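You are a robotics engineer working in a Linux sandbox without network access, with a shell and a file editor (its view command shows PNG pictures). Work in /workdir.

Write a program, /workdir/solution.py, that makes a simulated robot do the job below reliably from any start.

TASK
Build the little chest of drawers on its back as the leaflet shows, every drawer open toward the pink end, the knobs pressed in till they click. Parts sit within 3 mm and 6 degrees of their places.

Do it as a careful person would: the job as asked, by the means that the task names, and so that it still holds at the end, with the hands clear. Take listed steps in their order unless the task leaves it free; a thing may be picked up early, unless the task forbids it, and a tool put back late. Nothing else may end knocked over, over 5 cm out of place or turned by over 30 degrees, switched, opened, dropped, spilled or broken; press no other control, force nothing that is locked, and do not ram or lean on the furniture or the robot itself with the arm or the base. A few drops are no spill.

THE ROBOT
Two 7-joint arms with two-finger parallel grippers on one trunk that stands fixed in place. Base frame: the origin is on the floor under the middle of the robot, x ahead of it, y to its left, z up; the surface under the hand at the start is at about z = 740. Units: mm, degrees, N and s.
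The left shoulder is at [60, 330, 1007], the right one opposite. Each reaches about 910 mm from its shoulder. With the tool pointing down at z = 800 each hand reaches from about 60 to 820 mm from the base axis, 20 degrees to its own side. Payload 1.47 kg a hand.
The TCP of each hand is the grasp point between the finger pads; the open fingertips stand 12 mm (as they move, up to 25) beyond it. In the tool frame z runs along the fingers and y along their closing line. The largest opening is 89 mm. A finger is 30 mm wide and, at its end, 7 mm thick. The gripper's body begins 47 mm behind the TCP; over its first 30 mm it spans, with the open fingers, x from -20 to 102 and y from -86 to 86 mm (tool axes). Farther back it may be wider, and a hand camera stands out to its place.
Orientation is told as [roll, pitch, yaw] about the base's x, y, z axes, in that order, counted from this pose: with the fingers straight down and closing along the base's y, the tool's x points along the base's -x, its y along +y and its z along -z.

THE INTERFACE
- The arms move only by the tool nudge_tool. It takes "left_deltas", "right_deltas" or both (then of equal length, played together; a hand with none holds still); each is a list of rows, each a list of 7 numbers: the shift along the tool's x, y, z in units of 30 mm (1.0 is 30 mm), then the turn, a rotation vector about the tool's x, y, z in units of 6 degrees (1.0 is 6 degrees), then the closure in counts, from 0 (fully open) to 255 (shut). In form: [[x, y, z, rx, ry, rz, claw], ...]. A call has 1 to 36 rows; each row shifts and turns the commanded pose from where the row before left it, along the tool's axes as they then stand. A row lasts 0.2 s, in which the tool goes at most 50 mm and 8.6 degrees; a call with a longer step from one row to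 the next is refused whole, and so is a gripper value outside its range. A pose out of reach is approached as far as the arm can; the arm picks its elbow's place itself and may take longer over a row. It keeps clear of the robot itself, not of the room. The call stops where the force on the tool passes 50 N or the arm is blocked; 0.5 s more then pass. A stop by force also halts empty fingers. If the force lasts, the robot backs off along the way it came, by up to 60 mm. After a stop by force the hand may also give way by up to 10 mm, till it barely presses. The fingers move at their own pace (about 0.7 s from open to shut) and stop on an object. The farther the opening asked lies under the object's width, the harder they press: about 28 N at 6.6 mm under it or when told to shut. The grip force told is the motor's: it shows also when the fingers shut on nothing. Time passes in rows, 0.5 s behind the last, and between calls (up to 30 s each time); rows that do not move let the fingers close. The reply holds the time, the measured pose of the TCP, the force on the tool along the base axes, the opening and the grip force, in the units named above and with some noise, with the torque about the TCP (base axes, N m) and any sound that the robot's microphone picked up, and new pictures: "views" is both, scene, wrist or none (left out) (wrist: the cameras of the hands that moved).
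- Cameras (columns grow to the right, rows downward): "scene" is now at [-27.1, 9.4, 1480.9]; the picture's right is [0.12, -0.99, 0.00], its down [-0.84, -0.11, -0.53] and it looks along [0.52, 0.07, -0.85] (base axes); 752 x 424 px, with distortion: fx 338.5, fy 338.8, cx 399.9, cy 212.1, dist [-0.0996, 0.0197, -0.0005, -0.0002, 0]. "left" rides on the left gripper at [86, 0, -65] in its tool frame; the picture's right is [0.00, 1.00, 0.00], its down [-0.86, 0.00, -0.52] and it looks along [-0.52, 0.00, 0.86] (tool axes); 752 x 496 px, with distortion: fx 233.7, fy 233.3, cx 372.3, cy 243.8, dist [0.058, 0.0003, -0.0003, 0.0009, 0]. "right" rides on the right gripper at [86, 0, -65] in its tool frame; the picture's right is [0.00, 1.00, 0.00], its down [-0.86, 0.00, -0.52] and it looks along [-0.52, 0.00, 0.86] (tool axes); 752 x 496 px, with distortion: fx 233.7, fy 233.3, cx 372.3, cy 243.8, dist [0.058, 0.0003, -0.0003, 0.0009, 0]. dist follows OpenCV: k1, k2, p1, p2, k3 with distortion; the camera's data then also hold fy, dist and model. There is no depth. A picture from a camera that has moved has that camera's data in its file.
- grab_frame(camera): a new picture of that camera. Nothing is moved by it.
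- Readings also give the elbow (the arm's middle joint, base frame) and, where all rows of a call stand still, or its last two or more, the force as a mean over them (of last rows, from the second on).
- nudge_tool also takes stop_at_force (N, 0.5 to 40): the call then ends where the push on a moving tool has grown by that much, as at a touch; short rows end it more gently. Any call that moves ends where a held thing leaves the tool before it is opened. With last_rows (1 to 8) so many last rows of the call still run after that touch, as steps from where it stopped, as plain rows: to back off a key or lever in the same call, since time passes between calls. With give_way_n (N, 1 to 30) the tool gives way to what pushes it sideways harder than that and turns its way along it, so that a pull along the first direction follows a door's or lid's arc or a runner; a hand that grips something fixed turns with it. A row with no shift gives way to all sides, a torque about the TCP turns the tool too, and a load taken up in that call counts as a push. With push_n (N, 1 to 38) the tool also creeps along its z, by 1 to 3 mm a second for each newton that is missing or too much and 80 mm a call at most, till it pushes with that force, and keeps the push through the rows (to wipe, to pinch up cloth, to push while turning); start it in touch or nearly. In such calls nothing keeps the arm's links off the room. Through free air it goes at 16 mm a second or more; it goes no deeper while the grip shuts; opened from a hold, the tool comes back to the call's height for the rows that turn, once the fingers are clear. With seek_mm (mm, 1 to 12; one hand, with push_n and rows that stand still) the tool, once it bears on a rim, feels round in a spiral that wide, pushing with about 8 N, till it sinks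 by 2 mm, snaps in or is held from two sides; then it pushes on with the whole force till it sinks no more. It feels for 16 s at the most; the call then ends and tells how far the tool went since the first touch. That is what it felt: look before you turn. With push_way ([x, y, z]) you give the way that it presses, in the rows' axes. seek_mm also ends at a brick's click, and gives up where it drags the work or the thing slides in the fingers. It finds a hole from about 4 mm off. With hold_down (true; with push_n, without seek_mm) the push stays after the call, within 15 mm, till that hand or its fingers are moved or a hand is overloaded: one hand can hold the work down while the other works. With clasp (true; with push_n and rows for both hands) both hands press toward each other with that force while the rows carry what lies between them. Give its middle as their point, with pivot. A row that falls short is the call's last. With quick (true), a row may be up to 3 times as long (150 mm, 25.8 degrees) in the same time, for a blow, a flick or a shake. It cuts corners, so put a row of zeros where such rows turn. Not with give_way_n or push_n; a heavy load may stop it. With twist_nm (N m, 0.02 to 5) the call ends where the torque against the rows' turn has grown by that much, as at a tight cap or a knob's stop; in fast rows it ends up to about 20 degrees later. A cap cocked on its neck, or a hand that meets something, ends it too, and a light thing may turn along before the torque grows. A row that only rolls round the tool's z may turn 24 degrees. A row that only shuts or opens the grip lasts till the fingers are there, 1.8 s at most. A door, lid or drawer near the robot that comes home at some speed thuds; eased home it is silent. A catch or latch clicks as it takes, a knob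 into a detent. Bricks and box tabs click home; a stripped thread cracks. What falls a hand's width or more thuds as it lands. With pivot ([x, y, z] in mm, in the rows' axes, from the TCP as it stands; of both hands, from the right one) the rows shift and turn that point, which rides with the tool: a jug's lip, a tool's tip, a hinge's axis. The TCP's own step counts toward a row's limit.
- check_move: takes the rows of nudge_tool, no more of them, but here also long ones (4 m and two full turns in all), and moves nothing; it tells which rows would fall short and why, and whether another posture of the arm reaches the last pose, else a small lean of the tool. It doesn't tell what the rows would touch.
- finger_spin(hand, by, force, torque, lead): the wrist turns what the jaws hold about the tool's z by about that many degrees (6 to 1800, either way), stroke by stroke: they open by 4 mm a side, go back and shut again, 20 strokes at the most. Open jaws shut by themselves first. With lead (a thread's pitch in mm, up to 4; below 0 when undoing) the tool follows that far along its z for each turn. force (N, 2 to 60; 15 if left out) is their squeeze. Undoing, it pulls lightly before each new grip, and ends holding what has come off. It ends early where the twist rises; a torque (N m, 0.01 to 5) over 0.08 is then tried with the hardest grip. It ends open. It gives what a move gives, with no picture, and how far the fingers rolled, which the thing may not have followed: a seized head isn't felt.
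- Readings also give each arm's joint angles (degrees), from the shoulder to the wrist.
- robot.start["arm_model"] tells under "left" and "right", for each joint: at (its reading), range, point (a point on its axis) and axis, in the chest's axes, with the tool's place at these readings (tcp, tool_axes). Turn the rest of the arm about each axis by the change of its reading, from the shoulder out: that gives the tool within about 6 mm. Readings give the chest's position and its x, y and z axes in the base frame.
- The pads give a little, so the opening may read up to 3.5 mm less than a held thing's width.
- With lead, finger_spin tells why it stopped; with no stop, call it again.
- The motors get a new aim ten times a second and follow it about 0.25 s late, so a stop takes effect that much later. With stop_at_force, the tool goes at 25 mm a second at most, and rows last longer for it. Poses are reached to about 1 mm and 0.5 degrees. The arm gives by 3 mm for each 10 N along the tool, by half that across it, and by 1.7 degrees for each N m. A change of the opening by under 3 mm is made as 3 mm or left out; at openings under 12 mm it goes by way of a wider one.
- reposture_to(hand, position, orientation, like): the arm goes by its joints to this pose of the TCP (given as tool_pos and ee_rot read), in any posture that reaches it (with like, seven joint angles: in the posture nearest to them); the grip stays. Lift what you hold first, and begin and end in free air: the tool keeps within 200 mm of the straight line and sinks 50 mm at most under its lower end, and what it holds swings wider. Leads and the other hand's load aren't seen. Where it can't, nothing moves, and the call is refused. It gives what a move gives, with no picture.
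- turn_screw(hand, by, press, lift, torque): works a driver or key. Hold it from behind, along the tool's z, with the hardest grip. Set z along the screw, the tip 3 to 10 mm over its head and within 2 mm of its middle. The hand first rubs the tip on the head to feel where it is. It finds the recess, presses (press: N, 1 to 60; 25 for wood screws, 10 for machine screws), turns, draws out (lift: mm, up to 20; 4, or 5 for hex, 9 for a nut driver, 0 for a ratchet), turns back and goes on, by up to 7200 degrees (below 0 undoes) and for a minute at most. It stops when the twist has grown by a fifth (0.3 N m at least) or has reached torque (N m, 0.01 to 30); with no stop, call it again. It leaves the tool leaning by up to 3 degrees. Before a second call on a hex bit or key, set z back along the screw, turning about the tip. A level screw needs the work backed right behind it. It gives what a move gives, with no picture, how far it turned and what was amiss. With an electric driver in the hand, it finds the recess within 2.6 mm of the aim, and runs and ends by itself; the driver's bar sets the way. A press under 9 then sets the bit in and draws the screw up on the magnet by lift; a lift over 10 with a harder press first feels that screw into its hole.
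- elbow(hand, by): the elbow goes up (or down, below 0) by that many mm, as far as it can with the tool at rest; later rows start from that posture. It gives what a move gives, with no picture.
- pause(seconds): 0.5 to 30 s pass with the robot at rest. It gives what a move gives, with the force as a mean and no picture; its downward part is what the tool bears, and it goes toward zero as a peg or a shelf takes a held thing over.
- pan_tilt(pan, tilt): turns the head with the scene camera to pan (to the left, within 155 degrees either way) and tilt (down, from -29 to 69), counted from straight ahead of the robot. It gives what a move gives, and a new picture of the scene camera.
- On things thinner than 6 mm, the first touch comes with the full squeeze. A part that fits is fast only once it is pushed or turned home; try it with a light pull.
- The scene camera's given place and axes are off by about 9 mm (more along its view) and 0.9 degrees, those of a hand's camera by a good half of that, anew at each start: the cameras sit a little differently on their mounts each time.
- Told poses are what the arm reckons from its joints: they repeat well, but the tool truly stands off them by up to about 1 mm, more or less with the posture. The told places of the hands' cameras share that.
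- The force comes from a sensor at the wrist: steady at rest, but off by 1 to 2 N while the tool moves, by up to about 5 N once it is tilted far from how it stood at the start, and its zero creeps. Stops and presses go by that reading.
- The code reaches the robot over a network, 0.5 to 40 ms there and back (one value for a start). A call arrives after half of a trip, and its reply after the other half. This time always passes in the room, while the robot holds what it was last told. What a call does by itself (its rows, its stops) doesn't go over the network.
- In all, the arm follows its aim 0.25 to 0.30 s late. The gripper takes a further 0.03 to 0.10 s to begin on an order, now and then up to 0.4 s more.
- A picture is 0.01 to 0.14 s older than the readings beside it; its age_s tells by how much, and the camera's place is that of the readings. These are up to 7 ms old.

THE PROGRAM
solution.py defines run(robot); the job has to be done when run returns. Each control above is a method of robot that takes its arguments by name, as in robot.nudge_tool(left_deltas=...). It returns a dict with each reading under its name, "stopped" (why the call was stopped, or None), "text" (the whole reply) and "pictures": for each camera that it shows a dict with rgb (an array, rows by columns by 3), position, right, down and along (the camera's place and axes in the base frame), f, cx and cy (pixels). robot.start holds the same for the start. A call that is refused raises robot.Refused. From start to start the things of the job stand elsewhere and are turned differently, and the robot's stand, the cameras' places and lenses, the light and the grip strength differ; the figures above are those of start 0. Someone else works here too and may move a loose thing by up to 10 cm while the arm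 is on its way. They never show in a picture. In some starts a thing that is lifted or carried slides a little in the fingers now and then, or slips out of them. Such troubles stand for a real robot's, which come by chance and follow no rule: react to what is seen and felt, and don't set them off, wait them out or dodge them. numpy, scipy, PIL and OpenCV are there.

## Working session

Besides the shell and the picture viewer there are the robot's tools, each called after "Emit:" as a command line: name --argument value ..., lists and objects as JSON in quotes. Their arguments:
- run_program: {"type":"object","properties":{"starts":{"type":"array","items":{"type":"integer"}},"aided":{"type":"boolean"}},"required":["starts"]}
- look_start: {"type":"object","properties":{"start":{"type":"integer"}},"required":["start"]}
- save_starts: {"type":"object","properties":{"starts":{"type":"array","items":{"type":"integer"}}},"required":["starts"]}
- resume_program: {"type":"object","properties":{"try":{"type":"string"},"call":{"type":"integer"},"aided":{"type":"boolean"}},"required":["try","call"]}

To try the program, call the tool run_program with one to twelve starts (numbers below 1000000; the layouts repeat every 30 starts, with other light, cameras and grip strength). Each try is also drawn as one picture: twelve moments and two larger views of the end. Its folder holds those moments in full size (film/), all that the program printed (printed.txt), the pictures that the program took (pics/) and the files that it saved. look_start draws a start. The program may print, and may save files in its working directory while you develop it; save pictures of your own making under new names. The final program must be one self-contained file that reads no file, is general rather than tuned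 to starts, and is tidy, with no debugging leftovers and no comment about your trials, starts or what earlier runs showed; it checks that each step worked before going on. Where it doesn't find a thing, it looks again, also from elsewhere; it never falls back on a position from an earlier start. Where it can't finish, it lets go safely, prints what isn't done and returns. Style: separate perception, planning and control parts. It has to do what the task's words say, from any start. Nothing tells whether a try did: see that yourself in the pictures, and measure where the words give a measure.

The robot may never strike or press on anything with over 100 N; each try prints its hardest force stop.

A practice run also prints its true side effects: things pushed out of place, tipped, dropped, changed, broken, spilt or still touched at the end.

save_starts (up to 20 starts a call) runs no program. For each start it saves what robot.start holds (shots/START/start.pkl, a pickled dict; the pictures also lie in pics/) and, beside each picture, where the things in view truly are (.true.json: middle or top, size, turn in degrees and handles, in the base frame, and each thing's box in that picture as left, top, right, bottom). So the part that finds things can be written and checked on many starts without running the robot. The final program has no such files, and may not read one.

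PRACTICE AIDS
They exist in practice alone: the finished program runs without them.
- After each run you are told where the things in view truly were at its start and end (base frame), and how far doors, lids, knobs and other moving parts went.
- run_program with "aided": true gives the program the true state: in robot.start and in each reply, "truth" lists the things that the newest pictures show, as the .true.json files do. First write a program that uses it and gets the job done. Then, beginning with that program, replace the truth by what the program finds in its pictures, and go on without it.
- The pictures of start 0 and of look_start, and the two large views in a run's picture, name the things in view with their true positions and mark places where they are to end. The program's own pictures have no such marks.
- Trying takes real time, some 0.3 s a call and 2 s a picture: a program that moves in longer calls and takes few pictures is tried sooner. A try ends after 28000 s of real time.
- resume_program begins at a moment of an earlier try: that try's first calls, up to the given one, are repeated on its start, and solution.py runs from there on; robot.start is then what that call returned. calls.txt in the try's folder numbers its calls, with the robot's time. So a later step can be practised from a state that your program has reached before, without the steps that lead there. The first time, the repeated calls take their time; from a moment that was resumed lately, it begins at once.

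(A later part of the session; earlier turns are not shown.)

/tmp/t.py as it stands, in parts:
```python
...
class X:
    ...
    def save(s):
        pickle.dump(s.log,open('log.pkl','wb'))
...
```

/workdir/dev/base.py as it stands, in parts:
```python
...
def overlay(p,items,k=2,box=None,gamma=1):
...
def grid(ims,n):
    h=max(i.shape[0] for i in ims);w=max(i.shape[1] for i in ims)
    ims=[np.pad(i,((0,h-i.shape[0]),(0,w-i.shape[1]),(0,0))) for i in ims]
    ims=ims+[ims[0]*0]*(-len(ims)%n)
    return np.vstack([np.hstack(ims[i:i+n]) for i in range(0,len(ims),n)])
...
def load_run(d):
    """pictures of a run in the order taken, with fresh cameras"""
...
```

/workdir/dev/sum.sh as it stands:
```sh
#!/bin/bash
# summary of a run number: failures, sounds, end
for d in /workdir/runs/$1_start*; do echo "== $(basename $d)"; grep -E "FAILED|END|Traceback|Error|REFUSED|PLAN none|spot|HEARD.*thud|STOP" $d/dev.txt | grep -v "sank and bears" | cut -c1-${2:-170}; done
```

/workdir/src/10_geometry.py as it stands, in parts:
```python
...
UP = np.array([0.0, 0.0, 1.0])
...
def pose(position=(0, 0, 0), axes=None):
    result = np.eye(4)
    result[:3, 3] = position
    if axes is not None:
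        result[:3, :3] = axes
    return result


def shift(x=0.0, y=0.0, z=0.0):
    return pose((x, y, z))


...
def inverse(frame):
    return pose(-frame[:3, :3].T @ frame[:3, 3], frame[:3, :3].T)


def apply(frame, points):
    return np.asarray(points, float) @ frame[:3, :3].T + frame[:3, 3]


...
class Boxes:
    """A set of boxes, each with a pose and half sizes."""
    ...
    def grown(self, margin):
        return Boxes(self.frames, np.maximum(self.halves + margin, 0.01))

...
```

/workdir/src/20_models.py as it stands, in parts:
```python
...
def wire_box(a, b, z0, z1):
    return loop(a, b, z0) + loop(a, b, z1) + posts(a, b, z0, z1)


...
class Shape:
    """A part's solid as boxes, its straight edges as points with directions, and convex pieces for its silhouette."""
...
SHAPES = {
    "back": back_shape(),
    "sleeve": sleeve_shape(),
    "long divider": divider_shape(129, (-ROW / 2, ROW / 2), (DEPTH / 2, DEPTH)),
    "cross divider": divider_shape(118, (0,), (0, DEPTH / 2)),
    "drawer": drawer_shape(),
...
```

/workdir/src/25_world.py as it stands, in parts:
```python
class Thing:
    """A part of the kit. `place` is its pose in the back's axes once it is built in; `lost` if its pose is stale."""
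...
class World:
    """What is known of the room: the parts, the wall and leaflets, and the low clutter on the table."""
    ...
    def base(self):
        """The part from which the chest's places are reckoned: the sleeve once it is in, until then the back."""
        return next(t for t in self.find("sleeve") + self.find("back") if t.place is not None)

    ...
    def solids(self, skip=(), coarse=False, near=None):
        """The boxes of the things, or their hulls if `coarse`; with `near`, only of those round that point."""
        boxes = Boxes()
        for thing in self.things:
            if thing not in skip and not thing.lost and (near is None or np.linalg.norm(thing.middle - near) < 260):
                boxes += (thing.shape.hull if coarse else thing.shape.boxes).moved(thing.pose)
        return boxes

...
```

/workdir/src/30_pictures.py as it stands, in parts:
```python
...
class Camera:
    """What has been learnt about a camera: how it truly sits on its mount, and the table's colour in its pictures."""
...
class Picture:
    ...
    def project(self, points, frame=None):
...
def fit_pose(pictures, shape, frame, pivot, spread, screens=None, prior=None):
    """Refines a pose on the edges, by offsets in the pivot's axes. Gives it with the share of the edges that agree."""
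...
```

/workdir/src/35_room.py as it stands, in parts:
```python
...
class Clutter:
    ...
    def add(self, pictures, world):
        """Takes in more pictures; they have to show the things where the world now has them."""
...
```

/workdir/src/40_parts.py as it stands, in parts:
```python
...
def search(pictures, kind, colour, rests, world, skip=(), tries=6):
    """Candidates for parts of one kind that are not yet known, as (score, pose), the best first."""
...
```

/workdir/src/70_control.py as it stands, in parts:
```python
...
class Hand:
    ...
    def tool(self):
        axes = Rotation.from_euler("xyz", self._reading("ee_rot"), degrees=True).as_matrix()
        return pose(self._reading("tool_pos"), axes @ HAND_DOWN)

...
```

```bash
cd /workdir && grep -n "PLAN" runs/010_start4/dev.txt | sed -n 5,7p; awk '$1>=150 && $1<=200' runs/010_start4/dev.txt | cut -c24-170; echo; awk '$1>=128 && $1<=330' runs/010_start3/dev.txt | grep -E "PLAN|guard [56] stop|held|FAILED|height" | cut -c24-150 | head -70
```

```text
84: 125  208s cpu  42 p33  PLAN teal drawer [ 549.4  -192.83  770.  ] right g0 c0.0 place [-29.5  43. ] 0
105: 157  274s cpu  46 p38  PLAN teal drawer [ 436.62 -179.77  770.  ] right g0 c0.0 place [29.5 43. ] 0
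   at right [474. 133. 887.] q[  47.   34.    2.   84.   -1.   63. -131.]
   shut 0.0
   guard 4 free err[ 0.87 -0.21  0.85 -0.    0.1   0.1 ] F[-0.1 -0.1  2.2]
   press 10 {'rows': 12} d[-0.3  0.6 -0.5] F[-1.  -2.3  9.5]
   press 2 {'rows': 6} d[-0.4  0.   0.5] F[1.1 0.4 2.4]
 PLAN teal drawer [ 436.62 -179.77  770.  ] right g0 c0.0 place [29.5 43. ] 0
   at right [ 437. -180.  867.] q[ 30.  -4.  -8. 139.  -1.  45.  81.]
 follow teal drawer True m0.93 d0.4/0.2 terr [ 0.02 -0.92 -0.  ] 0.0
 follow teal drawer True m0.92 d0.6/0.1 terr [-0.33 -0.49 -0.  ] -0.1
   guard 4 free err[ 0.33 -0.21 -0.73  0.03  0.14 -0.11] F[-0.3  0.  -0.2]
   shut 53.2
   at right [465. 191. 909.] q[51. 42.  2. 66. -1. 72. 44.]
 held teal drawer m0.87 d[-1.29 -0.01  7.21  0.04  1.68  0.01] terr [-1.73 -0.54 -1.21] -0.1
 follow sleeve True m0.81 d0.8/0.1 terr [-0.01  0.19 -0.05] 0.1
 held teal drawer m0.85 d[-0.25  0.22 -0.26 -0.03  0.05 -0.02] terr [-1.45 -0.82 -1.09] 0.1
 follow sleeve True m0.86 d0.3/0.1 terr [ 0.29  0.15 -0.05] 0.0
   guard 3 free err[-0.26  0.27  0.96 -0.09  0.28  0.02] F[-0.8  0.   1.4]
   guard 5 stop err[-0.16  0.17  5.56  0.02  0.2   0.02] F[0.  0.1 0.2]
   guard 5 stop err[-0.03  0.28  5.46  0.02  0.2   0.02] F[ 0.1 -0.1  0.3]
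   guard 5 stop err[0.13 0.4  5.36 0.02 0.2  0.02] F[0.  0.  0.5]
   guard 5 stop err[-0.05  0.55  5.46  0.02  0.2   0.02] F[0.  0.  0.4]
   guard 5 stop err[0.32 0.46 5.66 0.02 0.2  0.02] F[-0.2 -0.1  0.4]
   guard 5 stop err[ 0.66  0.51  5.46 -0.06  0.09  0.02] F[-0.1 -0.4  0.4]
   guard 5 stop err[ 0.03 -0.17  5.36  0.04  0.1   0.02] F[-0.1  0.4 -0.1]
   guard 5 stop err[ 0.28  0.26  5.56 -0.06  0.09  0.02] F[-0.2  0.   0.3]
   guard 5 stop err[0.01 0.09 5.56 0.04 0.1  0.02] F[ 0.  -0.1  0.3]
 FAILED the teal drawer is stuck 27 mm over its seat
   shut 53.2
   at right [467. 192. 916.] q[52. 44. -1. 62.  2. 76. 42.]
 held teal drawer m0.56 d[ 0.   -0.23  0.05  0.03 -0.27  0.02] terr [-1.94 -0.56 -1.24] 0.1
 follow sleeve True m0.56 d0.5/0.1 terr [-0.29 -0.14 -0.05] 0.1
 held teal drawer m0.57 d[-0.01 -0.24  0.32  0.01 -0.07  0.01] terr [-1.73 -0.33 -1.05] 0.1
 follow sleeve True m0.76 d0.2/0.0 terr [-0.11 -0.01 -0.06] 0.1

 height cross divider 0.01566504601851193
 PLAN white drawer [ 475.66 -131.38  770.  ] left g0 c0.0 place [29.5  0. ] 0
 STOP nudge_tool stopped in row 5 (left hand): the held thing left the tool; the commanded pose is now the measured one
 FAILED the left hand was stopped: stopped in row 5 (left hand): the held thing left the tool; the commanded pose is now the me
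 PLAN white drawer [ 475.37 -131.1   770.  ] left g0 c0.0 place [29.5  0. ] 0
 held white drawer m0.70 d[-2.1   0.14  1.08  0.14 -0.26 -0.01] terr [-2.24 -0.45 -1.07] 0.4
 held white drawer m0.74 d[0.08 0.01 0.2  0.15 0.12 0.03] terr [-1.61  0.17 -1.29] 0.4
   guard 5 stop err[ 0.04 -0.05  5.57  0.12 -0.01 -0.1 ] F[ 0.2 -0.2  0.7]
   guard 5 stop err[ 0.34  0.16  5.57  0.12 -0.01 -0.1 ] F[ 0.5 -0.4  0.7]
   guard 5 stop err[ 0.23 -0.26  5.57  0.12 -0.01 -0.1 ] F[0.3 0.  0.8]
   guard 5 stop err[-0.15  0.15  5.67  0.12 -0.01 -0.1 ] F[0.3 0.2 0.8]
   guard 5 stop err[ 0.44 -0.66  5.47  0.12 -0.01 -0.1 ] F[ 0.3 -0.2  1.1]
 height white drawer -1.8801968339674886
 PLAN pink drawer [463.25 -27.09 770.  ] left g0 c0.0 place [ 29.5 -43. ] 0
 held pink drawer m0.69 d[ 0.01 -0.61 -0.05  0.46  0.3  -0.14] terr [ 0.85  0.28 -0.05] 0.5
 held pink drawer m0.69 d[ 0.26 -0.39 -0.11  0.01  0.19  0.01] terr [ 1.    0.68 -0.35] 0.5
   guard 5 stop err[ 0.23 -0.57  6.7   0.22 -0.02  0.22] F[ 0.4 -0.2  1.5]
   guard 5 stop err[ 0.42 -0.36  6.8   0.22 -0.02  0.22] F[ 0.4 -0.3  1.1]
   guard 5 stop err[ 0.24 -0.46  7.    0.22 -0.02  0.22] F[0.5 0.1 1. ]
   guard 5 stop err[ 0.02  0.02  6.7   0.22 -0.02  0.22] F[ 0.6 -0.3  1.4]
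   guard 5 stop err[-0.47  0.12  6.6   0.22 -0.02  0.22] F[ 0.5 -0.1  1.1]
   guard 5 stop err[-0.37 -0.46  7.    0.22 -0.02  0.22] F[ 0.7 -0.1  0.8]
   guard 5 stop err[-0.17 -0.28  6.9   0.22 -0.02  0.22] F[ 0.5 -0.1  1. ]
   guard 5 stop err[ 0.01 -0.07  6.7   0.22 -0.02  0.22] F[ 0.6 -0.3  1.1]
   guard 5 stop err[ 0.24 -0.27  6.8   0.22 -0.02  0.22] F[ 0.5 -0.1  0.9]
 FAILED the pink drawer is stuck 28 mm over its seat
 held pink drawer m0.64 d[ 0.11  0.32 -0.16 -0.14 -0.04 -0.03] terr [0.81 0.8  0.2 ] 0.6
 held pink drawer m0.70 d[-0.09  0.06 -0.17  0.04  0.09  0.01] terr [1.05 0.26 0.17] 0.5
 height pink drawer 2.395598504390705
 PLAN white drawer [390.38 -89.09 770.  ] right g6 c0.0 place [-29.5   0. ] 0
 held white drawer m0.76 d[-1.02  0.09  0.59 -0.04  0.59 -0.11] terr [ 0.57 -0.29 -0.69] 0.5
 held white drawer m0.95 d[-0.56 -0.17  0.27  0.08  0.32 -0.03] terr [ 0.42 -0.16 -1.15] 0.5
 height white drawer -0.7351137346205405
 PLAN pink drawer [362.7  -14.52 770.  ] left g0 c0.0 place [-29.5 -43. ] 0
 held pink drawer m0.65 d[-0.22 -0.53 -0.   -0.12  0.11  0.07] terr [0.25 0.42 0.3 ] 0.5
 held pink drawer m0.75 d[ 0.28 -0.09 -0.19 -0.08  0.16  0.  ] terr [ 1.1   0.24 -0.01] 0.5
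   guard 5 stop err[ 0.37 -0.01  7.17 -0.02  0.01 -0.07] F[ 0.6 -0.4  1.1]
   guard 5 stop err[ 0.48  0.39  6.87 -0.02  0.01 -0.07] F[ 0.5 -0.2  1. ]
 height pink drawer 0.2318972824532466
 PLAN teal drawer [ 409.96 -167.92  770.  ] left g0 c0.0 place [-29.5  43. ] 0
 FAILED the teal drawer lies otherwise than thought
 PLAN teal drawer [ 409.93 -168.27  770.  ] left g0 c0.0 place [-29.5  43. ] 0
 held teal drawer m0.71 d[-0.35 -0.72 -0.11  0.35 -0.15 -0.05] terr [0.6  0.61 0.41] -0.3
 held teal drawer m0.69 d[ 0.35 -0.14 -0.35 -0.08  0.01  0.06] terr [ 0.7   1.12 -0.05] -0.3
   guard 5 stop err[ 0.71 -0.21  7.52  0.11 -0.02  0.17] F[ 0.2 -0.1  1.6]
   guard 5 stop err[ 0.41 -0.52  7.92  0.21 -0.03  0.27] F[ 0.5 -0.3  0.9]
 height teal drawer None
```

```bash
cd /workdir && cat > dev/pv.py <<'EOF'
# usage: pv.py run idx[,idx..] [k] [crop x0,y0,x1,y1] [noov]
exec(open('dev/base.py').read())
def open_run(d):
    P,cams,ex=load_run(d)
    for p in P:
        if p is not None: c=Camera();c.correction=p.logged;c.table_colour=p.camera.table_colour;p.camera=c
    return P,ex
def world_at(ex,i,first=False):
    s=[x for x in ex['snap'] if x[0]<=i];s=s[-1] if not first else [x for x in ex['snap'] if x[0]>=i][0]
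    w=World();w.extent=ex['extent'];w.fixtures=Boxes(*ex['fixtures'])
    for k,c,F,pl,lost in s[2]: t=Thing(k,F,c,lost);t.place=pl;w.things.append(t)
    return w
if __name__=='__main__' and len(sys.argv)>2 and sys.argv[0].endswith('pv.py'):
    P,ex=open_run('runs/'+sys.argv[1]);k=int(sys.argv[3]) if len(sys.argv)>3 else 1;box=[int(v) for v in sys.argv[4].split(',')] if len(sys.argv)>4 and ',' in sys.argv[4] else None;ims=[]
    for i in map(int,sys.argv[2].split(',')):
        w=world_at(ex,i);p=P[i];it=[] if 'noov' in sys.argv else [(t.shape,t.pose,w.solids([t]).grown(-.2)) if t.kind!='knob' else apply(t.pose,[(0,0,0),(0,0,-17.5)]) for t in w.things if not t.lost]
        ims.append(overlay(p,it,k,box,0.8))
    vt.save('v/a.png',grid(ims,min(len(ims),max(1,1600//ims[0].shape[1]))))
EOF
python3 dev/pv.py 010_start4 42,44 3 240,130,500,380 noov
```

```text
(no output)
```

View /workdir/v/a.png

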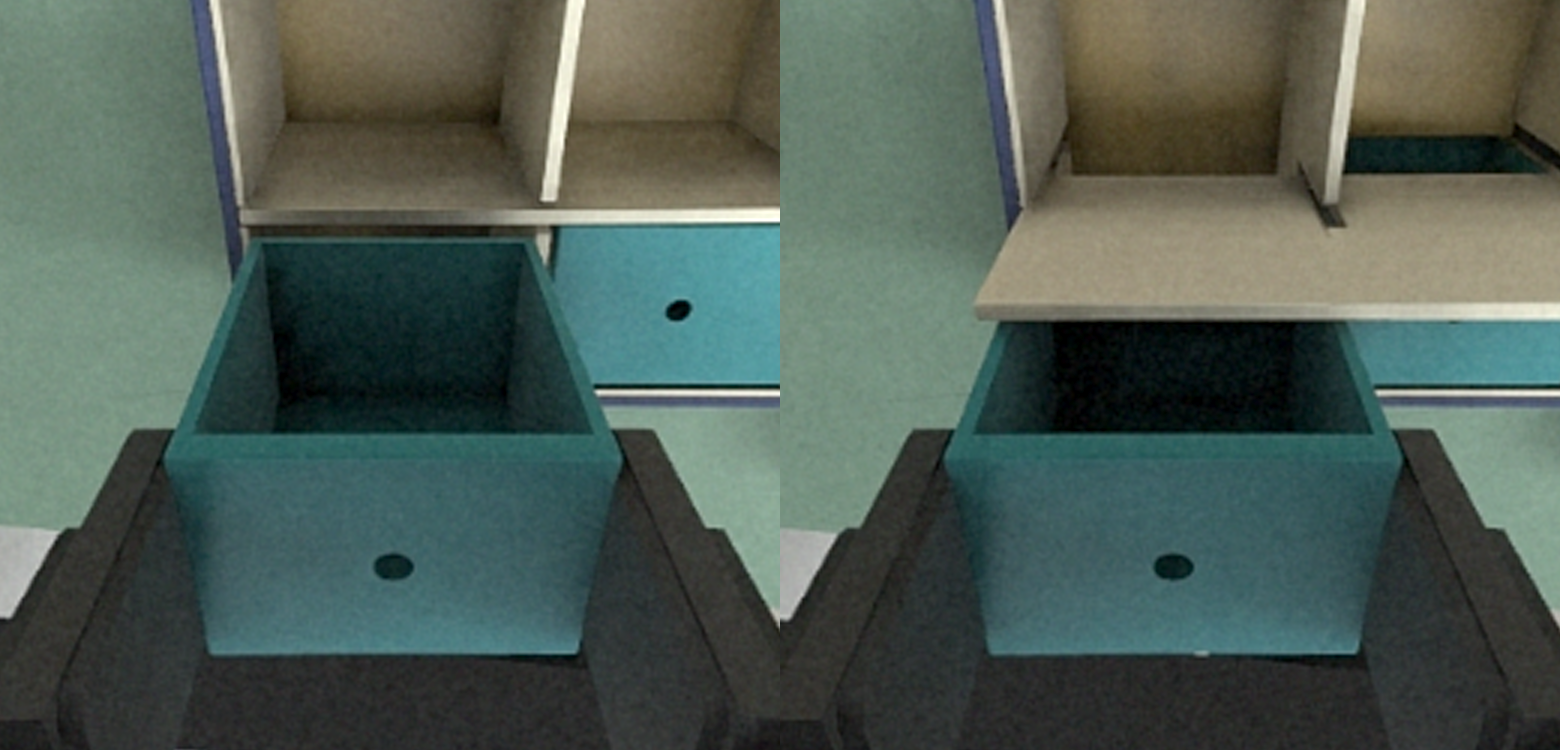

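```bash
cd /workdir && grep -n "guard 5 stop" runs/010_start4/dev.txt | head -2 | cut -c1-60; sed -n 171,176p runs/010_start4/calls.txt | cut -c1-200; cat > solution.py <<'EOF'
import numpy as np
def run(robot):
    def row(x=0,y=0,z=0,rx=0,ry=0,rz=0,c=255): return [x/30,y/30,z/30,rx/6,ry/6,rz/6,c]
    def do(tag,rows,**k):
        r=robot.nudge_tool(right_deltas=rows,**k)
        print(tag,r['right_tool_pos'],r['right_force'],r['right_wrist_torque'],bool(r['stopped']));return r
    do('rest',[row()]*3,views='wrist')
    do('up',[row(z=-2)]+[row()]*2)
    # sweep along tool x and y to feel the play
    for ax in 'xy':
        for d in (1,1,1,-1,-1,-1,-1,-1,-1,1,1,1):
            do(ax+str(d),[row(**{ax:d})]+[row()]*2)
        do('down',[row(z=1)]*6,stop_at_force=5,views='wrist')
        do('up',[row(z=-2)]+[row()]*2)
    do('push',[row()]*10,push_n=20,views='wrist')
EOF
```

```text
117: 176  306s cpu  47 p42    guard 5 stop err[-0.16  0.17  
118: 178  308s cpu  47 p42    guard 5 stop err[-0.03  0.28  
171 297.2 s nudge_tool
172 298.9 s nudge_tool
173 299.7 s nudge_tool
174 300.8 s nudge_tool
175 302.6 s nudge_tool
176 305.5 s nudge_tool
```

Emit:
resume_program --try "010_start4" --call 176

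```text
start 4: the program ran to its end; ended at 344 s after 31 calls; force stops 0; side effects: chest drawer is still touched; picture: runs/011_start4/film.png
truly, at the start (base frame, mm): gold chest back middle [512.0, 169.0, 748.0], turned 99.0 degrees; blue chest sleeve middle [428.0, 375.0, 770.0], turned -110.0 degrees; two-slot divider middle [589.0, 350.0, 776.0], turned -90.0 degrees; one-slot divider middle [626.0, 350.0, 776.0], turned -90.0 degrees; one-slot divider middle [662.0, 350.0, 776.0], turned -90.0 degrees; pink little drawer middle [409.0, 2.0, 770.0], turned -100.0 degrees; pink little drawer middle [520.0, -1.0, 770.0], turned -86.0 degrees; white little drawer middle [435.0, -73.0, 770.0], turned -90.0 degrees; white little drawer middle [500.0, -92.0, 770.0], turned -92.0 degrees; teal little drawer middle [437.0, -179.0, 770.0], turned 31.0 degrees; teal little drawer middle [550.0, -193.0, 770.0], turned 26.0 degrees; drawer knob middle [612.0, -68.0, 747.0], turned 156.0 degrees; drawer knob middle [645.0, 91.0, 747.0], turned -95.0 degrees; drawer knob middle [709.0, -151.0, 747.0], turned 41.0 degrees; drawer knob middle [723.0, -108.0, 747.0], turned 106.0 degrees; drawer knob middle [695.0, -57.0, 747.0], turned -107.0 degrees
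truly, at the end (base frame, mm): gold chest back middle [513.0, 171.0, 748.0], turned 99.0 degrees; blue chest sleeve middle [513.0, 171.0, 773.0], turned -81.0 degrees; two-slot divider middle [513.0, 171.0, 773.0], turned 9.0 degrees; one-slot divider middle [534.0, 174.0, 773.0], turned -81.0 degrees; one-slot divider middle [493.0, 168.0, 773.0], turned 99.0 degrees; pink little drawer middle [409.0, 2.0, 770.0], turned -100.0 degrees; pink little drawer middle [520.0, -1.0, 770.0], turned -86.0 degrees; white little drawer middle [435.0, -73.0, 770.0], turned -90.0 degrees; white little drawer middle [500.0, -92.0, 770.0], turned -92.0 degrees; teal little drawer middle [467.0, 195.0, 800.0], turned 99.0 degrees; teal little drawer middle [475.0, 135.0, 773.0], turned 99.0 degrees; drawer knob middle [612.0, -68.0, 747.0], turned 156.0 degrees; drawer knob middle [645.0, 91.0, 747.0], turned -95.0 degrees; drawer knob middle [709.0, -151.0, 747.0], turned 41.0 degrees; drawer knob middle [723.0, -108.0, 747.0], turned 106.0 degrees; drawer knob middle [695.0, -57.0, 747.0], turned -107.0 degrees
rest [466.4, 192.3, 842.4] [0.2, 0.1, 0.0] [0.0, 0.03, -0.01] False
up [466.6, 192.4, 844.5] [0.1, 0.0, -0.5] [0.02, 0.02, 0.0] False
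x1 [467.6, 192.4, 844.4] [-0.3, 0.0, -0.6] [0.02, 0.01, -0.02] False
x1 [468.2, 192.9, 843.9] [-1.1, -0.1, -0.2] [0.05, 0.03, -0.04] False
x1 [469.2, 192.5, 844.0] [-1.1, 0.0, -0.2] [0.01, 0.01, -0.02] False
x-1 [469.2, 192.5, 843.9] [-0.7, 0.1, -0.4] [0.0, 0.02, -0.03] False
x-1 [467.5, 192.1, 844.7] [0.4, 0.1, -0.4] [0.02, -0.02, 0.0] False
x-1 [466.7, 191.9, 844.8] [0.6, -0.3, -0.6] [0.04, -0.05, -0.02] False
x-1 [466.0, 192.1, 844.6] [0.7, 0.0, -0.9] [0.05, -0.02, -0.02] False
x-1 [464.9, 191.9, 844.5] [0.2, -0.1, -0.5] [0.03, -0.01, -0.01] False
x-1 [464.1, 191.9, 844.4] [0.9, -0.3, -0.3] [0.02, -0.03, 0.02] False
x1 [465.1, 191.7, 844.4] [0.0, 0.0, -0.2] [0.02, 0.0, -0.01] False
x1 [465.1, 191.7, 844.5] [-0.1, 0.0, -0.2] [0.02, -0.02, -0.01] False
x1 [466.1, 192.2, 844.5] [-0.6, 0.0, -0.4] [0.05, 0.03, 0.0] False
down [466.0, 192.1, 842.7] [-0.2, 0.0, 0.4] [0.06, -0.03, -0.01] True
up [467.4, 192.2, 844.3] [-0.3, 0.1, -0.5] [0.03, 0.01, -0.01] False
y1 [466.9, 191.2, 844.5] [-0.3, 0.6, -0.5] [0.07, 0.04, 0.01] False
y1 [467.1, 190.4, 844.4] [-0.2, 0.6, -0.5] [0.05, 0.03, 0.02] False
y1 [467.3, 189.6, 844.4] [-0.4, 0.4, -0.6] [0.08, 0.01, 0.02] False
y-1 [467.0, 190.4, 843.8] [0.1, 0.0, -0.5] [0.02, 0.02, -0.01] False
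y-1 [467.1, 191.3, 844.1] [0.3, -0.7, -0.6] [-0.01, -0.01, -0.03] False
y-1 [467.0, 192.2, 844.1] [0.3, -0.9, -0.3] [0.01, 0.0, -0.04] False
y-1 [466.9, 193.2, 843.8] [0.2, -0.8, -0.4] [0.0, -0.02, -0.04] False
y-1 [466.8, 194.4, 844.6] [-0.1, -0.8, -0.4] [-0.01, -0.03, -0.04] False
y-1 [465.7, 195.2, 844.5] [0.3, -0.7, -0.6] [0.03, -0.06, -0.04] False
y1 [466.0, 194.4, 844.3] [-0.1, 0.4, -0.7] [-0.01, -0.01, -0.01] False
y1 [465.9, 193.5, 844.3] [-0.1, 0.6, -0.5] [0.05, 0.01, -0.01] False
y1 [466.9, 192.6, 844.3] [-0.7, 0.7, -0.4] [0.03, 0.02, -0.01] False
down [467.0, 193.0, 842.5] [-0.4, 0.2, 0.6] [0.02, -0.03, 0.0] True
up [467.1, 191.8, 844.5] [-0.3, 0.1, -0.4] [0.02, 0.05, 0.0] False
push [467.1, 194.4, 841.8] [-4.6, -4.9, 19.9] [-0.39, -0.05, -0.19] False
```

```bash
cd /workdir && ls runs/011_start4/pics | tail -12; python3 - <<'EOF'
import cv2,glob,numpy as np
f=sorted(glob.glob('runs/011_start4/pics/*right.png'))[-4:]
ims=[cv2.resize(cv2.imread(x)[215:305,285:455],None,fx=4.6,fy=4.6,interpolation=cv2.INTER_CUBIC) for x in f]
ims=[(255*(i/255.)**.7).astype(np.uint8) for i in ims]
cv2.imwrite('v/a.png',np.vstack([np.hstack(ims[:2]),np.hstack(ims[2:])]))
EOF
```

```text
211_right.json
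211_right.png
226_right.json
226_right.png
241_right.json
241_right.png
243_right.json
243_right.png
```

View /workdir/v/a.png

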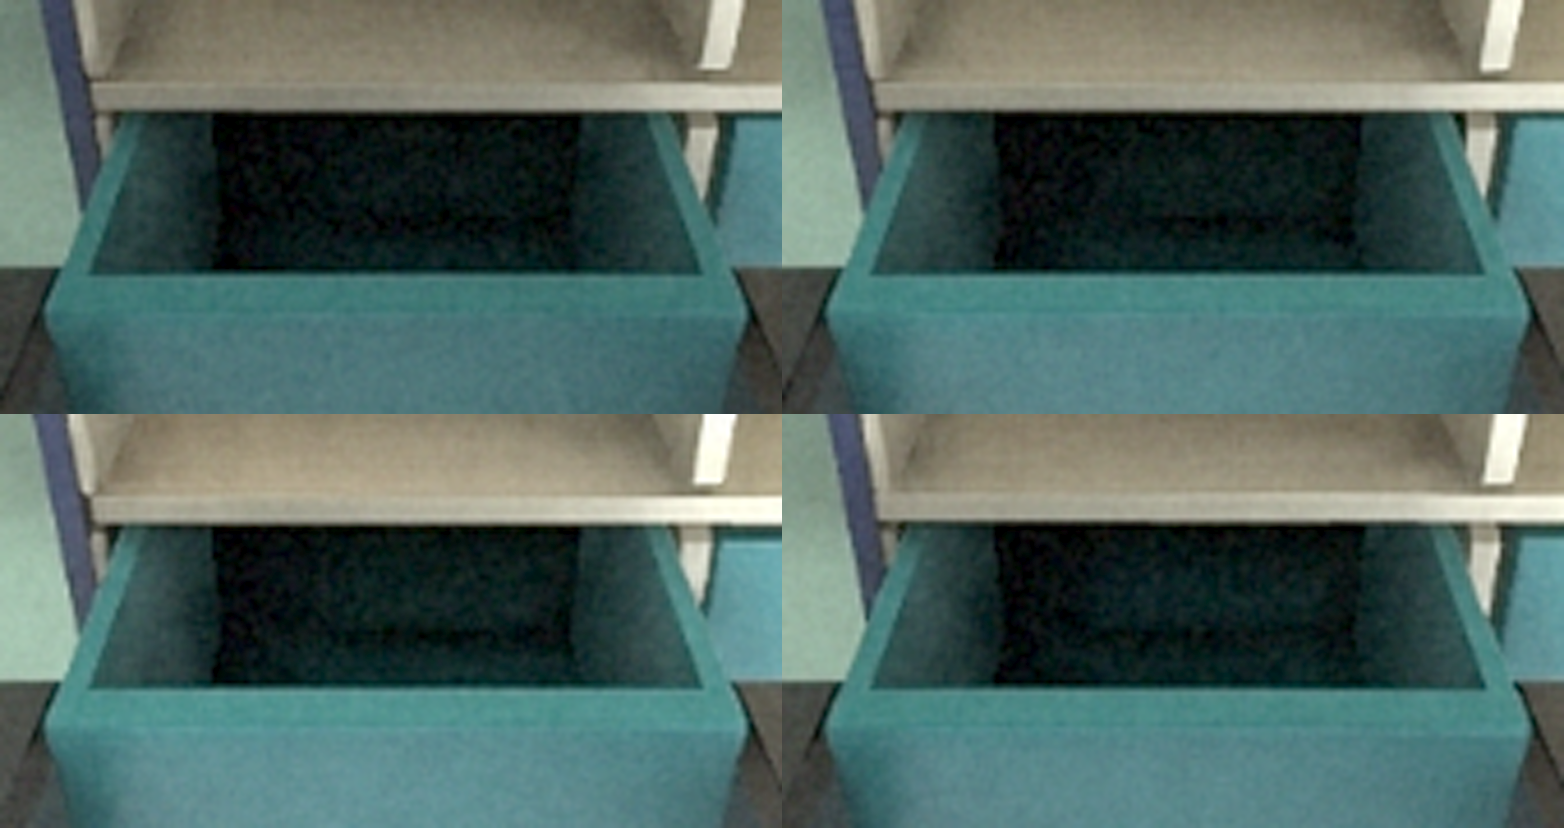

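```bash
cd /workdir && cat > solution.py <<'EOF'
def run(robot):
    def row(x=0,y=0,z=0,rx=0,ry=0,rz=0,c=255): return [x/30,y/30,z/30,rx/6,ry/6,rz/6,c]
    def do(tag,rows,**k):
        r=robot.nudge_tool(right_deltas=rows,**k)
        print(tag,r['right_tool_pos'],r['right_opening'],r['text'][-30:],[t['centre'] for t in r['truth'] if 'teal' in t['name']]);return r
    do('rest',[row()]*3,views='wrist')
    do('open',[row(c=75)]*4,views='wrist')
EOF
cat > dev/a1.py <<'EOF'
exec(open('dev/pv.py').read())
for d in sys.argv[1:]:
    P,ex=open_run('runs/'+d);print(d)
    L=[l for l in open(f'runs/{d}/dev.txt') if ' held ' in l];idx=[int(re.search(r' p(\d+)',l).group(1)) for l in L]
    for i in idx[:24]:
        p=P[i];w=world_at(ex,i);t=min([t for t in w.things if t.place is None],key=lambda t:np.linalg.norm(t.middle-p.tool[:3,3]))
        sc=w.solids([t],near=t.middle).grown(-.2);pv=p.tool@shift(z=15)
        F,m=fit_pose([p],t.shape,t.pose,pv,(4,4,4,.4,.6,.4),sc);F,m=fit_pose([p],t.shape,F,pv,(4,4,4,.4,.6,.4),sc,t.pose)
        b=w.base;sc=w.solids([b]).grown(-.2);pv=pose(b.middle+30*UP*(b.kind=='sleeve'))
        G,n=fit_pose([p],b.shape,b.pose,pv,(4,4,4,0,0,3),sc)
        R=p.tool[:3,:3]
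        print(i,p.name[0],'%-13s'%t,'%.2f'%m,(apply(F,t.shape.middle)-t.middle)@R,'| chest %.2f'%n,(apply(G,b.shape.middle)-b.middle)@R)
EOF
python3 dev/a1.py 010_start3 010_start4 | awk 'NR%2==0'
```

```text
16 l sleeve        0.74 [-0.12  0.03  0.53] | chest 0.90 [-0.02 -0.07  0.09]
18 l sleeve        0.79 [-0.01 -0.    0.02] | chest 0.84 [-0.09 -0.36  0.38]
23 l long divider  0.88 [ 0.05 -0.01 -0.28] | chest 0.94 [-0.1   0.02  0.75]
28 l cross divider 0.92 [ 0.06 -0.01 -2.02] | chest 0.90 [-0.03  0.31  0.79]
33 l cross divider 0.92 [ 0.12 -0.04 -4.24] | chest 0.92 [-0.07  0.56  0.98]
36 l white drawer  0.33 [-0.74  0.34  0.79] | chest 0.72 [-1.91  3.66  1.2 ]
43 l white drawer  0.59 [ 0.48  0.09 -0.21] | chest 0.73 [-0.17  0.67  1.05]
48 l pink drawer   0.40 [-0.64 -0.59 -0.78] | chest 0.65 [-0.51  0.77  1.11]
50 l pink drawer   0.71 [ 0.09  0.02 -0.07] | chest 0.90 [-0.38  0.53  0.82]
55 r white drawer  0.97 [-0.1  -0.04  0.13] | chest 0.85 [-0.13  0.25  0.62]
60 l pink drawer   0.74 [ 0.13 -0.01 -0.08] | chest 0.92 [-0.27 -0.44  0.7 ]
66 l teal drawer   0.67 [ 0.13 -0.04 -0.1 ] | chest 0.67 [ 0.22 -0.15  0.17]
010_start4
17 l sleeve        0.81 [-0.    0.01 -0.  ] | chest 0.82 [ 0.02 -0.07 -0.08]
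22 l long divider  0.93 [ 2.92 -0.03 -7.37] | chest 0.94 [-0.07 -0.02  0.37]
27 l cross divider 0.89 [ 0.   -0.01 -0.17] | chest 0.92 [-0.    0.03  0.21]
32 l cross divider 0.81 [ 0.57  0.14 -5.01] | chest 0.90 [-0.02  0.05  0.39]
37 r teal drawer   0.84 [-0.03 -0.    0.05] | chest 0.96 [ 0.08 -0.17  0.56]
42 r teal drawer   0.31 [ 0.17 -0.4  -0.62] | chest 0.96 [0.1  0.07 0.36]
44 r teal drawer   0.28 [-0.12  0.37  1.57] | chest 0.86 [0.21 0.08 0.48]
46 r teal drawer   0.31 [ 1.46 -0.14 -2.62] | chest 0.83 [0.16 0.1  0.54]
48 r teal drawer   0.34 [ 2.28  0.14 -0.97] | chest 0.85 [0.15 0.06 0.38]
50 r teal drawer   0.34 [-0.29 -0.26 -1.08] | chest 0.92 [0.02 0.07 0.38]
52 r teal drawer   0.30 [ 0.13 -0.15 -0.28] | chest 0.95 [0.07 0.09 0.35]
54 r teal drawer   0.24 [ 0.56  0.16 -1.2 ] | chest 0.65 [-0.7   0.21 -0.36]
```

Emit:
resume_program --try "010_start4" --call 176 --aided true

```text
start 4: the program ran to its end; ended at 308 s after 2 calls; force stops 0; side effects: none; picture: runs/012_start4/film.png
truly, at the start (base frame, mm): gold chest back middle [512.0, 169.0, 748.0], turned 99.0 degrees; blue chest sleeve middle [428.0, 375.0, 770.0], turned -110.0 degrees; two-slot divider middle [589.0, 350.0, 776.0], turned -90.0 degrees; one-slot divider middle [626.0, 350.0, 776.0], turned -90.0 degrees; one-slot divider middle [662.0, 350.0, 776.0], turned -90.0 degrees; pink little drawer middle [409.0, 2.0, 770.0], turned -100.0 degrees; pink little drawer middle [520.0, -1.0, 770.0], turned -86.0 degrees; white little drawer middle [435.0, -73.0, 770.0], turned -90.0 degrees; white little drawer middle [500.0, -92.0, 770.0], turned -92.0 degrees; teal little drawer middle [437.0, -179.0, 770.0], turned 31.0 degrees; teal little drawer middle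 [550.0, -193.0, 770.0], turned 26.0 degrees; drawer knob middle [612.0, -68.0, 747.0], turned 156.0 degrees; drawer knob middle [645.0, 91.0, 747.0], turned -95.0 degrees; drawer knob middle [709.0, -151.0, 747.0], turned 41.0 degrees; drawer knob middle [723.0, -108.0, 747.0], turned 106.0 degrees; drawer knob middle [695.0, -57.0, 747.0], turned -107.0 degrees
truly, at the end (base frame, mm): gold chest back middle [512.0, 170.0, 748.0], turned 99.0 degrees; blue chest sleeve middle [512.0, 169.0, 773.0], turned -81.0 degrees; two-slot divider middle [512.0, 169.0, 773.0], turned 9.0 degrees; one-slot divider middle [533.0, 173.0, 773.0], turned -81.0 degrees; one-slot divider middle [491.0, 166.0, 773.0], turned 99.0 degrees; pink little drawer middle [409.0, 2.0, 770.0], turned -100.0 degrees; pink little drawer middle [520.0, -1.0, 770.0], turned -86.0 degrees; white little drawer middle [435.0, -73.0, 770.0], turned -90.0 degrees; white little drawer middle [500.0, -92.0, 770.0], turned -92.0 degrees; teal little drawer middle [464.0, 192.0, 773.0], turned 99.0 degrees; teal little drawer middle [475.0, 133.0, 773.0], turned 99.0 degrees; drawer knob middle [612.0, -68.0, 747.0], turned 156.0 degrees; drawer knob middle [645.0, 91.0, 747.0], turned -95.0 degrees; leaflet middle [825.0, 178.0, 873.0], turned -88.0 degrees
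rest [466.4, 192.3, 842.4] 53.2 ]]
head pan, tilt: [5.0, 54.0] [[466.0, 192.0, 801.0], [475.0, 133.0, 773.0]]
open [466.4, 192.3, 842.4] 62.4 ]]
head pan, tilt: [5.0, 54.0] [[464.0, 192.0, 773.0], [475.0, 133.0, 773.0]]
```

```bash
cd /workdir
cat > dev/a2.py <<'EOF'
exec(open('dev/pv.py').read())
data=[]
for d in ('010_start2','010_start3','010_start4'):
    P,ex=open_run('runs/'+d);L=open(f'runs/{d}/dev.txt').read().split('\n');seen=set()
    for k,l in enumerate(L):
        if ' held ' in l and 'drawer' in l:
            i=int(re.search(r' p(\d+)',l).group(1));p=P[i];w=world_at(ex,i,True);t=min([t for t in w.things if t.place is None],key=lambda t:np.linalg.norm(t.middle-p.tool[:3,3]))
            if id(t.colour)+round(t.pose[0,3]/20) in seen: continue
            seen.add(id(t.colour)+round(t.pose[0,3]/20));data.append((d,i,p,t,w))
print(len(data))
ims=[]
for d,i,p,t,w in data[:8]:
    u=np.round(p.project(t.middle)).astype(int);ims.append(overlay(p,[(t.shape,t.pose)],2,(272,170,472,370),.8))
vt.save('v/a.png',grid(ims,4))
# residual per model line after a free fit
def lines(e,wall,front,rear):
    a,b=27-e,19-e;m=[(27-wall,-19,rear),(27-wall,-19,60-front),(wall-27,-19,60-front),(wall-27,-19,rear)]
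    return wire_box(a,b,e,60-e)+list(zip(m,m[1:]+m[:1]))
for e,wall,front,rear in [(0,2,4,2),(.15,2,4,2),(.3,2,4,2),(.45,2,4,2),(.3,2.4,4,2.4),(.3,2,3,2),(.3,2,5,2),(.15,2.4,4,2.4),(.15,1.7,4,1.7)]:
    S=Shape(Boxes(SHAPES['drawer'].boxes.frames,SHAPES['drawer'].boxes.halves).grown(-e),lines(e,wall,front,rear),2.0);out=[]
    for d,i,p,t,w in data:
        pv=p.tool@shift(z=15);F=t.pose
        for _ in range(2): F,m=fit_pose([p],S,F,pv,(4,1,4,.4,.6,.4),None,t.pose)
        g=inverse(p.tool)@F;out.append(np.r_[m,apply(g,(0,0,60))])
    out=np.array(out);print(e,wall,front,rear,'m',out[:,0].mean().round(3),'x',out[:,1],'z',out[:,3]-6.6)
EOF
python3 dev/a2.py
```

```text
10
0 2 4 2 m 0.739 x [-0.84 -1.03 -0.55 -1.88 -1.55  0.57  0.02 -0.17 -1.72 -1.89] z [ 1.24  0.53  1.1   1.15  1.17 -0.72 -0.04 -0.38  5.8   6.83]
0.15 2 4 2 m 0.703 x [ 1.61 -0.47 -0.06 -1.4  -1.57  0.63  0.34  0.14 -1.28 -1.45] z [-1.06 -0.09  0.54  0.64  1.05 -0.89 -0.42 -0.76  5.25  6.27]
0.3 2 4 2 m 0.66 x [ 0.1  -0.03  0.48 -0.62 -1.23  1.35  0.77  0.55 -0.79 -0.95] z [ 0.55 -0.58 -0.06 -0.1   0.62 -1.61 -0.88 -1.22  4.63  5.66]
0.45 2 4 2 m 0.665 x [ 0.86  0.36  1.1  -0.1  -0.92  1.73  1.22  0.95 -0.26 -0.43] z [-0.26 -1.04 -0.74 -0.64  0.23 -2.06 -1.36 -1.68  3.99  5.01]
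0.3 2.4 4 2.4 m 0.786 x [-0.56 -0.03  0.62 -0.76 -0.83  1.57  1.08  0.83 -0.83 -0.99] z [ 1.45 -0.58 -0.2   0.06  0.34 -1.81 -1.17 -1.47  4.68  5.69]
0.3 2 3 2 m 0.632 x [-0.34 -0.03  0.68 -1.   -1.28  0.54  0.52  1.16 -1.19 -1.29] z [ 1.52 -0.58 -0.09  0.15  0.64 -1.21 -0.86 -1.27  4.63  5.66]
0.3 2 5 2 m 0.683 x [-0.   -0.03  0.46 -0.85 -1.21  0.22  0.   -0.31 -1.28 -1.46] z [ 0.76 -0.58 -0.03  0.04  0.62 -1.16 -0.72 -1.05  4.67  5.67]
0.15 2.4 4 2.4 m 0.775 x [-0.19 -0.47  0.18 -1.05 -1.04  1.34  0.86  0.64 -1.16 -1.34] z [ 0.55 -0.09  0.31  0.42  0.64 -1.49 -0.87 -1.18  5.12  6.15]
0.15 1.7 4 1.7 m 0.656 x [ 1.4  -0.47 -0.02 -0.85 -1.92  0.78  0.2  -0.04 -1.2  -1.39] z [-0.87 -0.09  0.5   0.22  1.28 -1.01 -0.27 -0.6   5.16  6.21]
```

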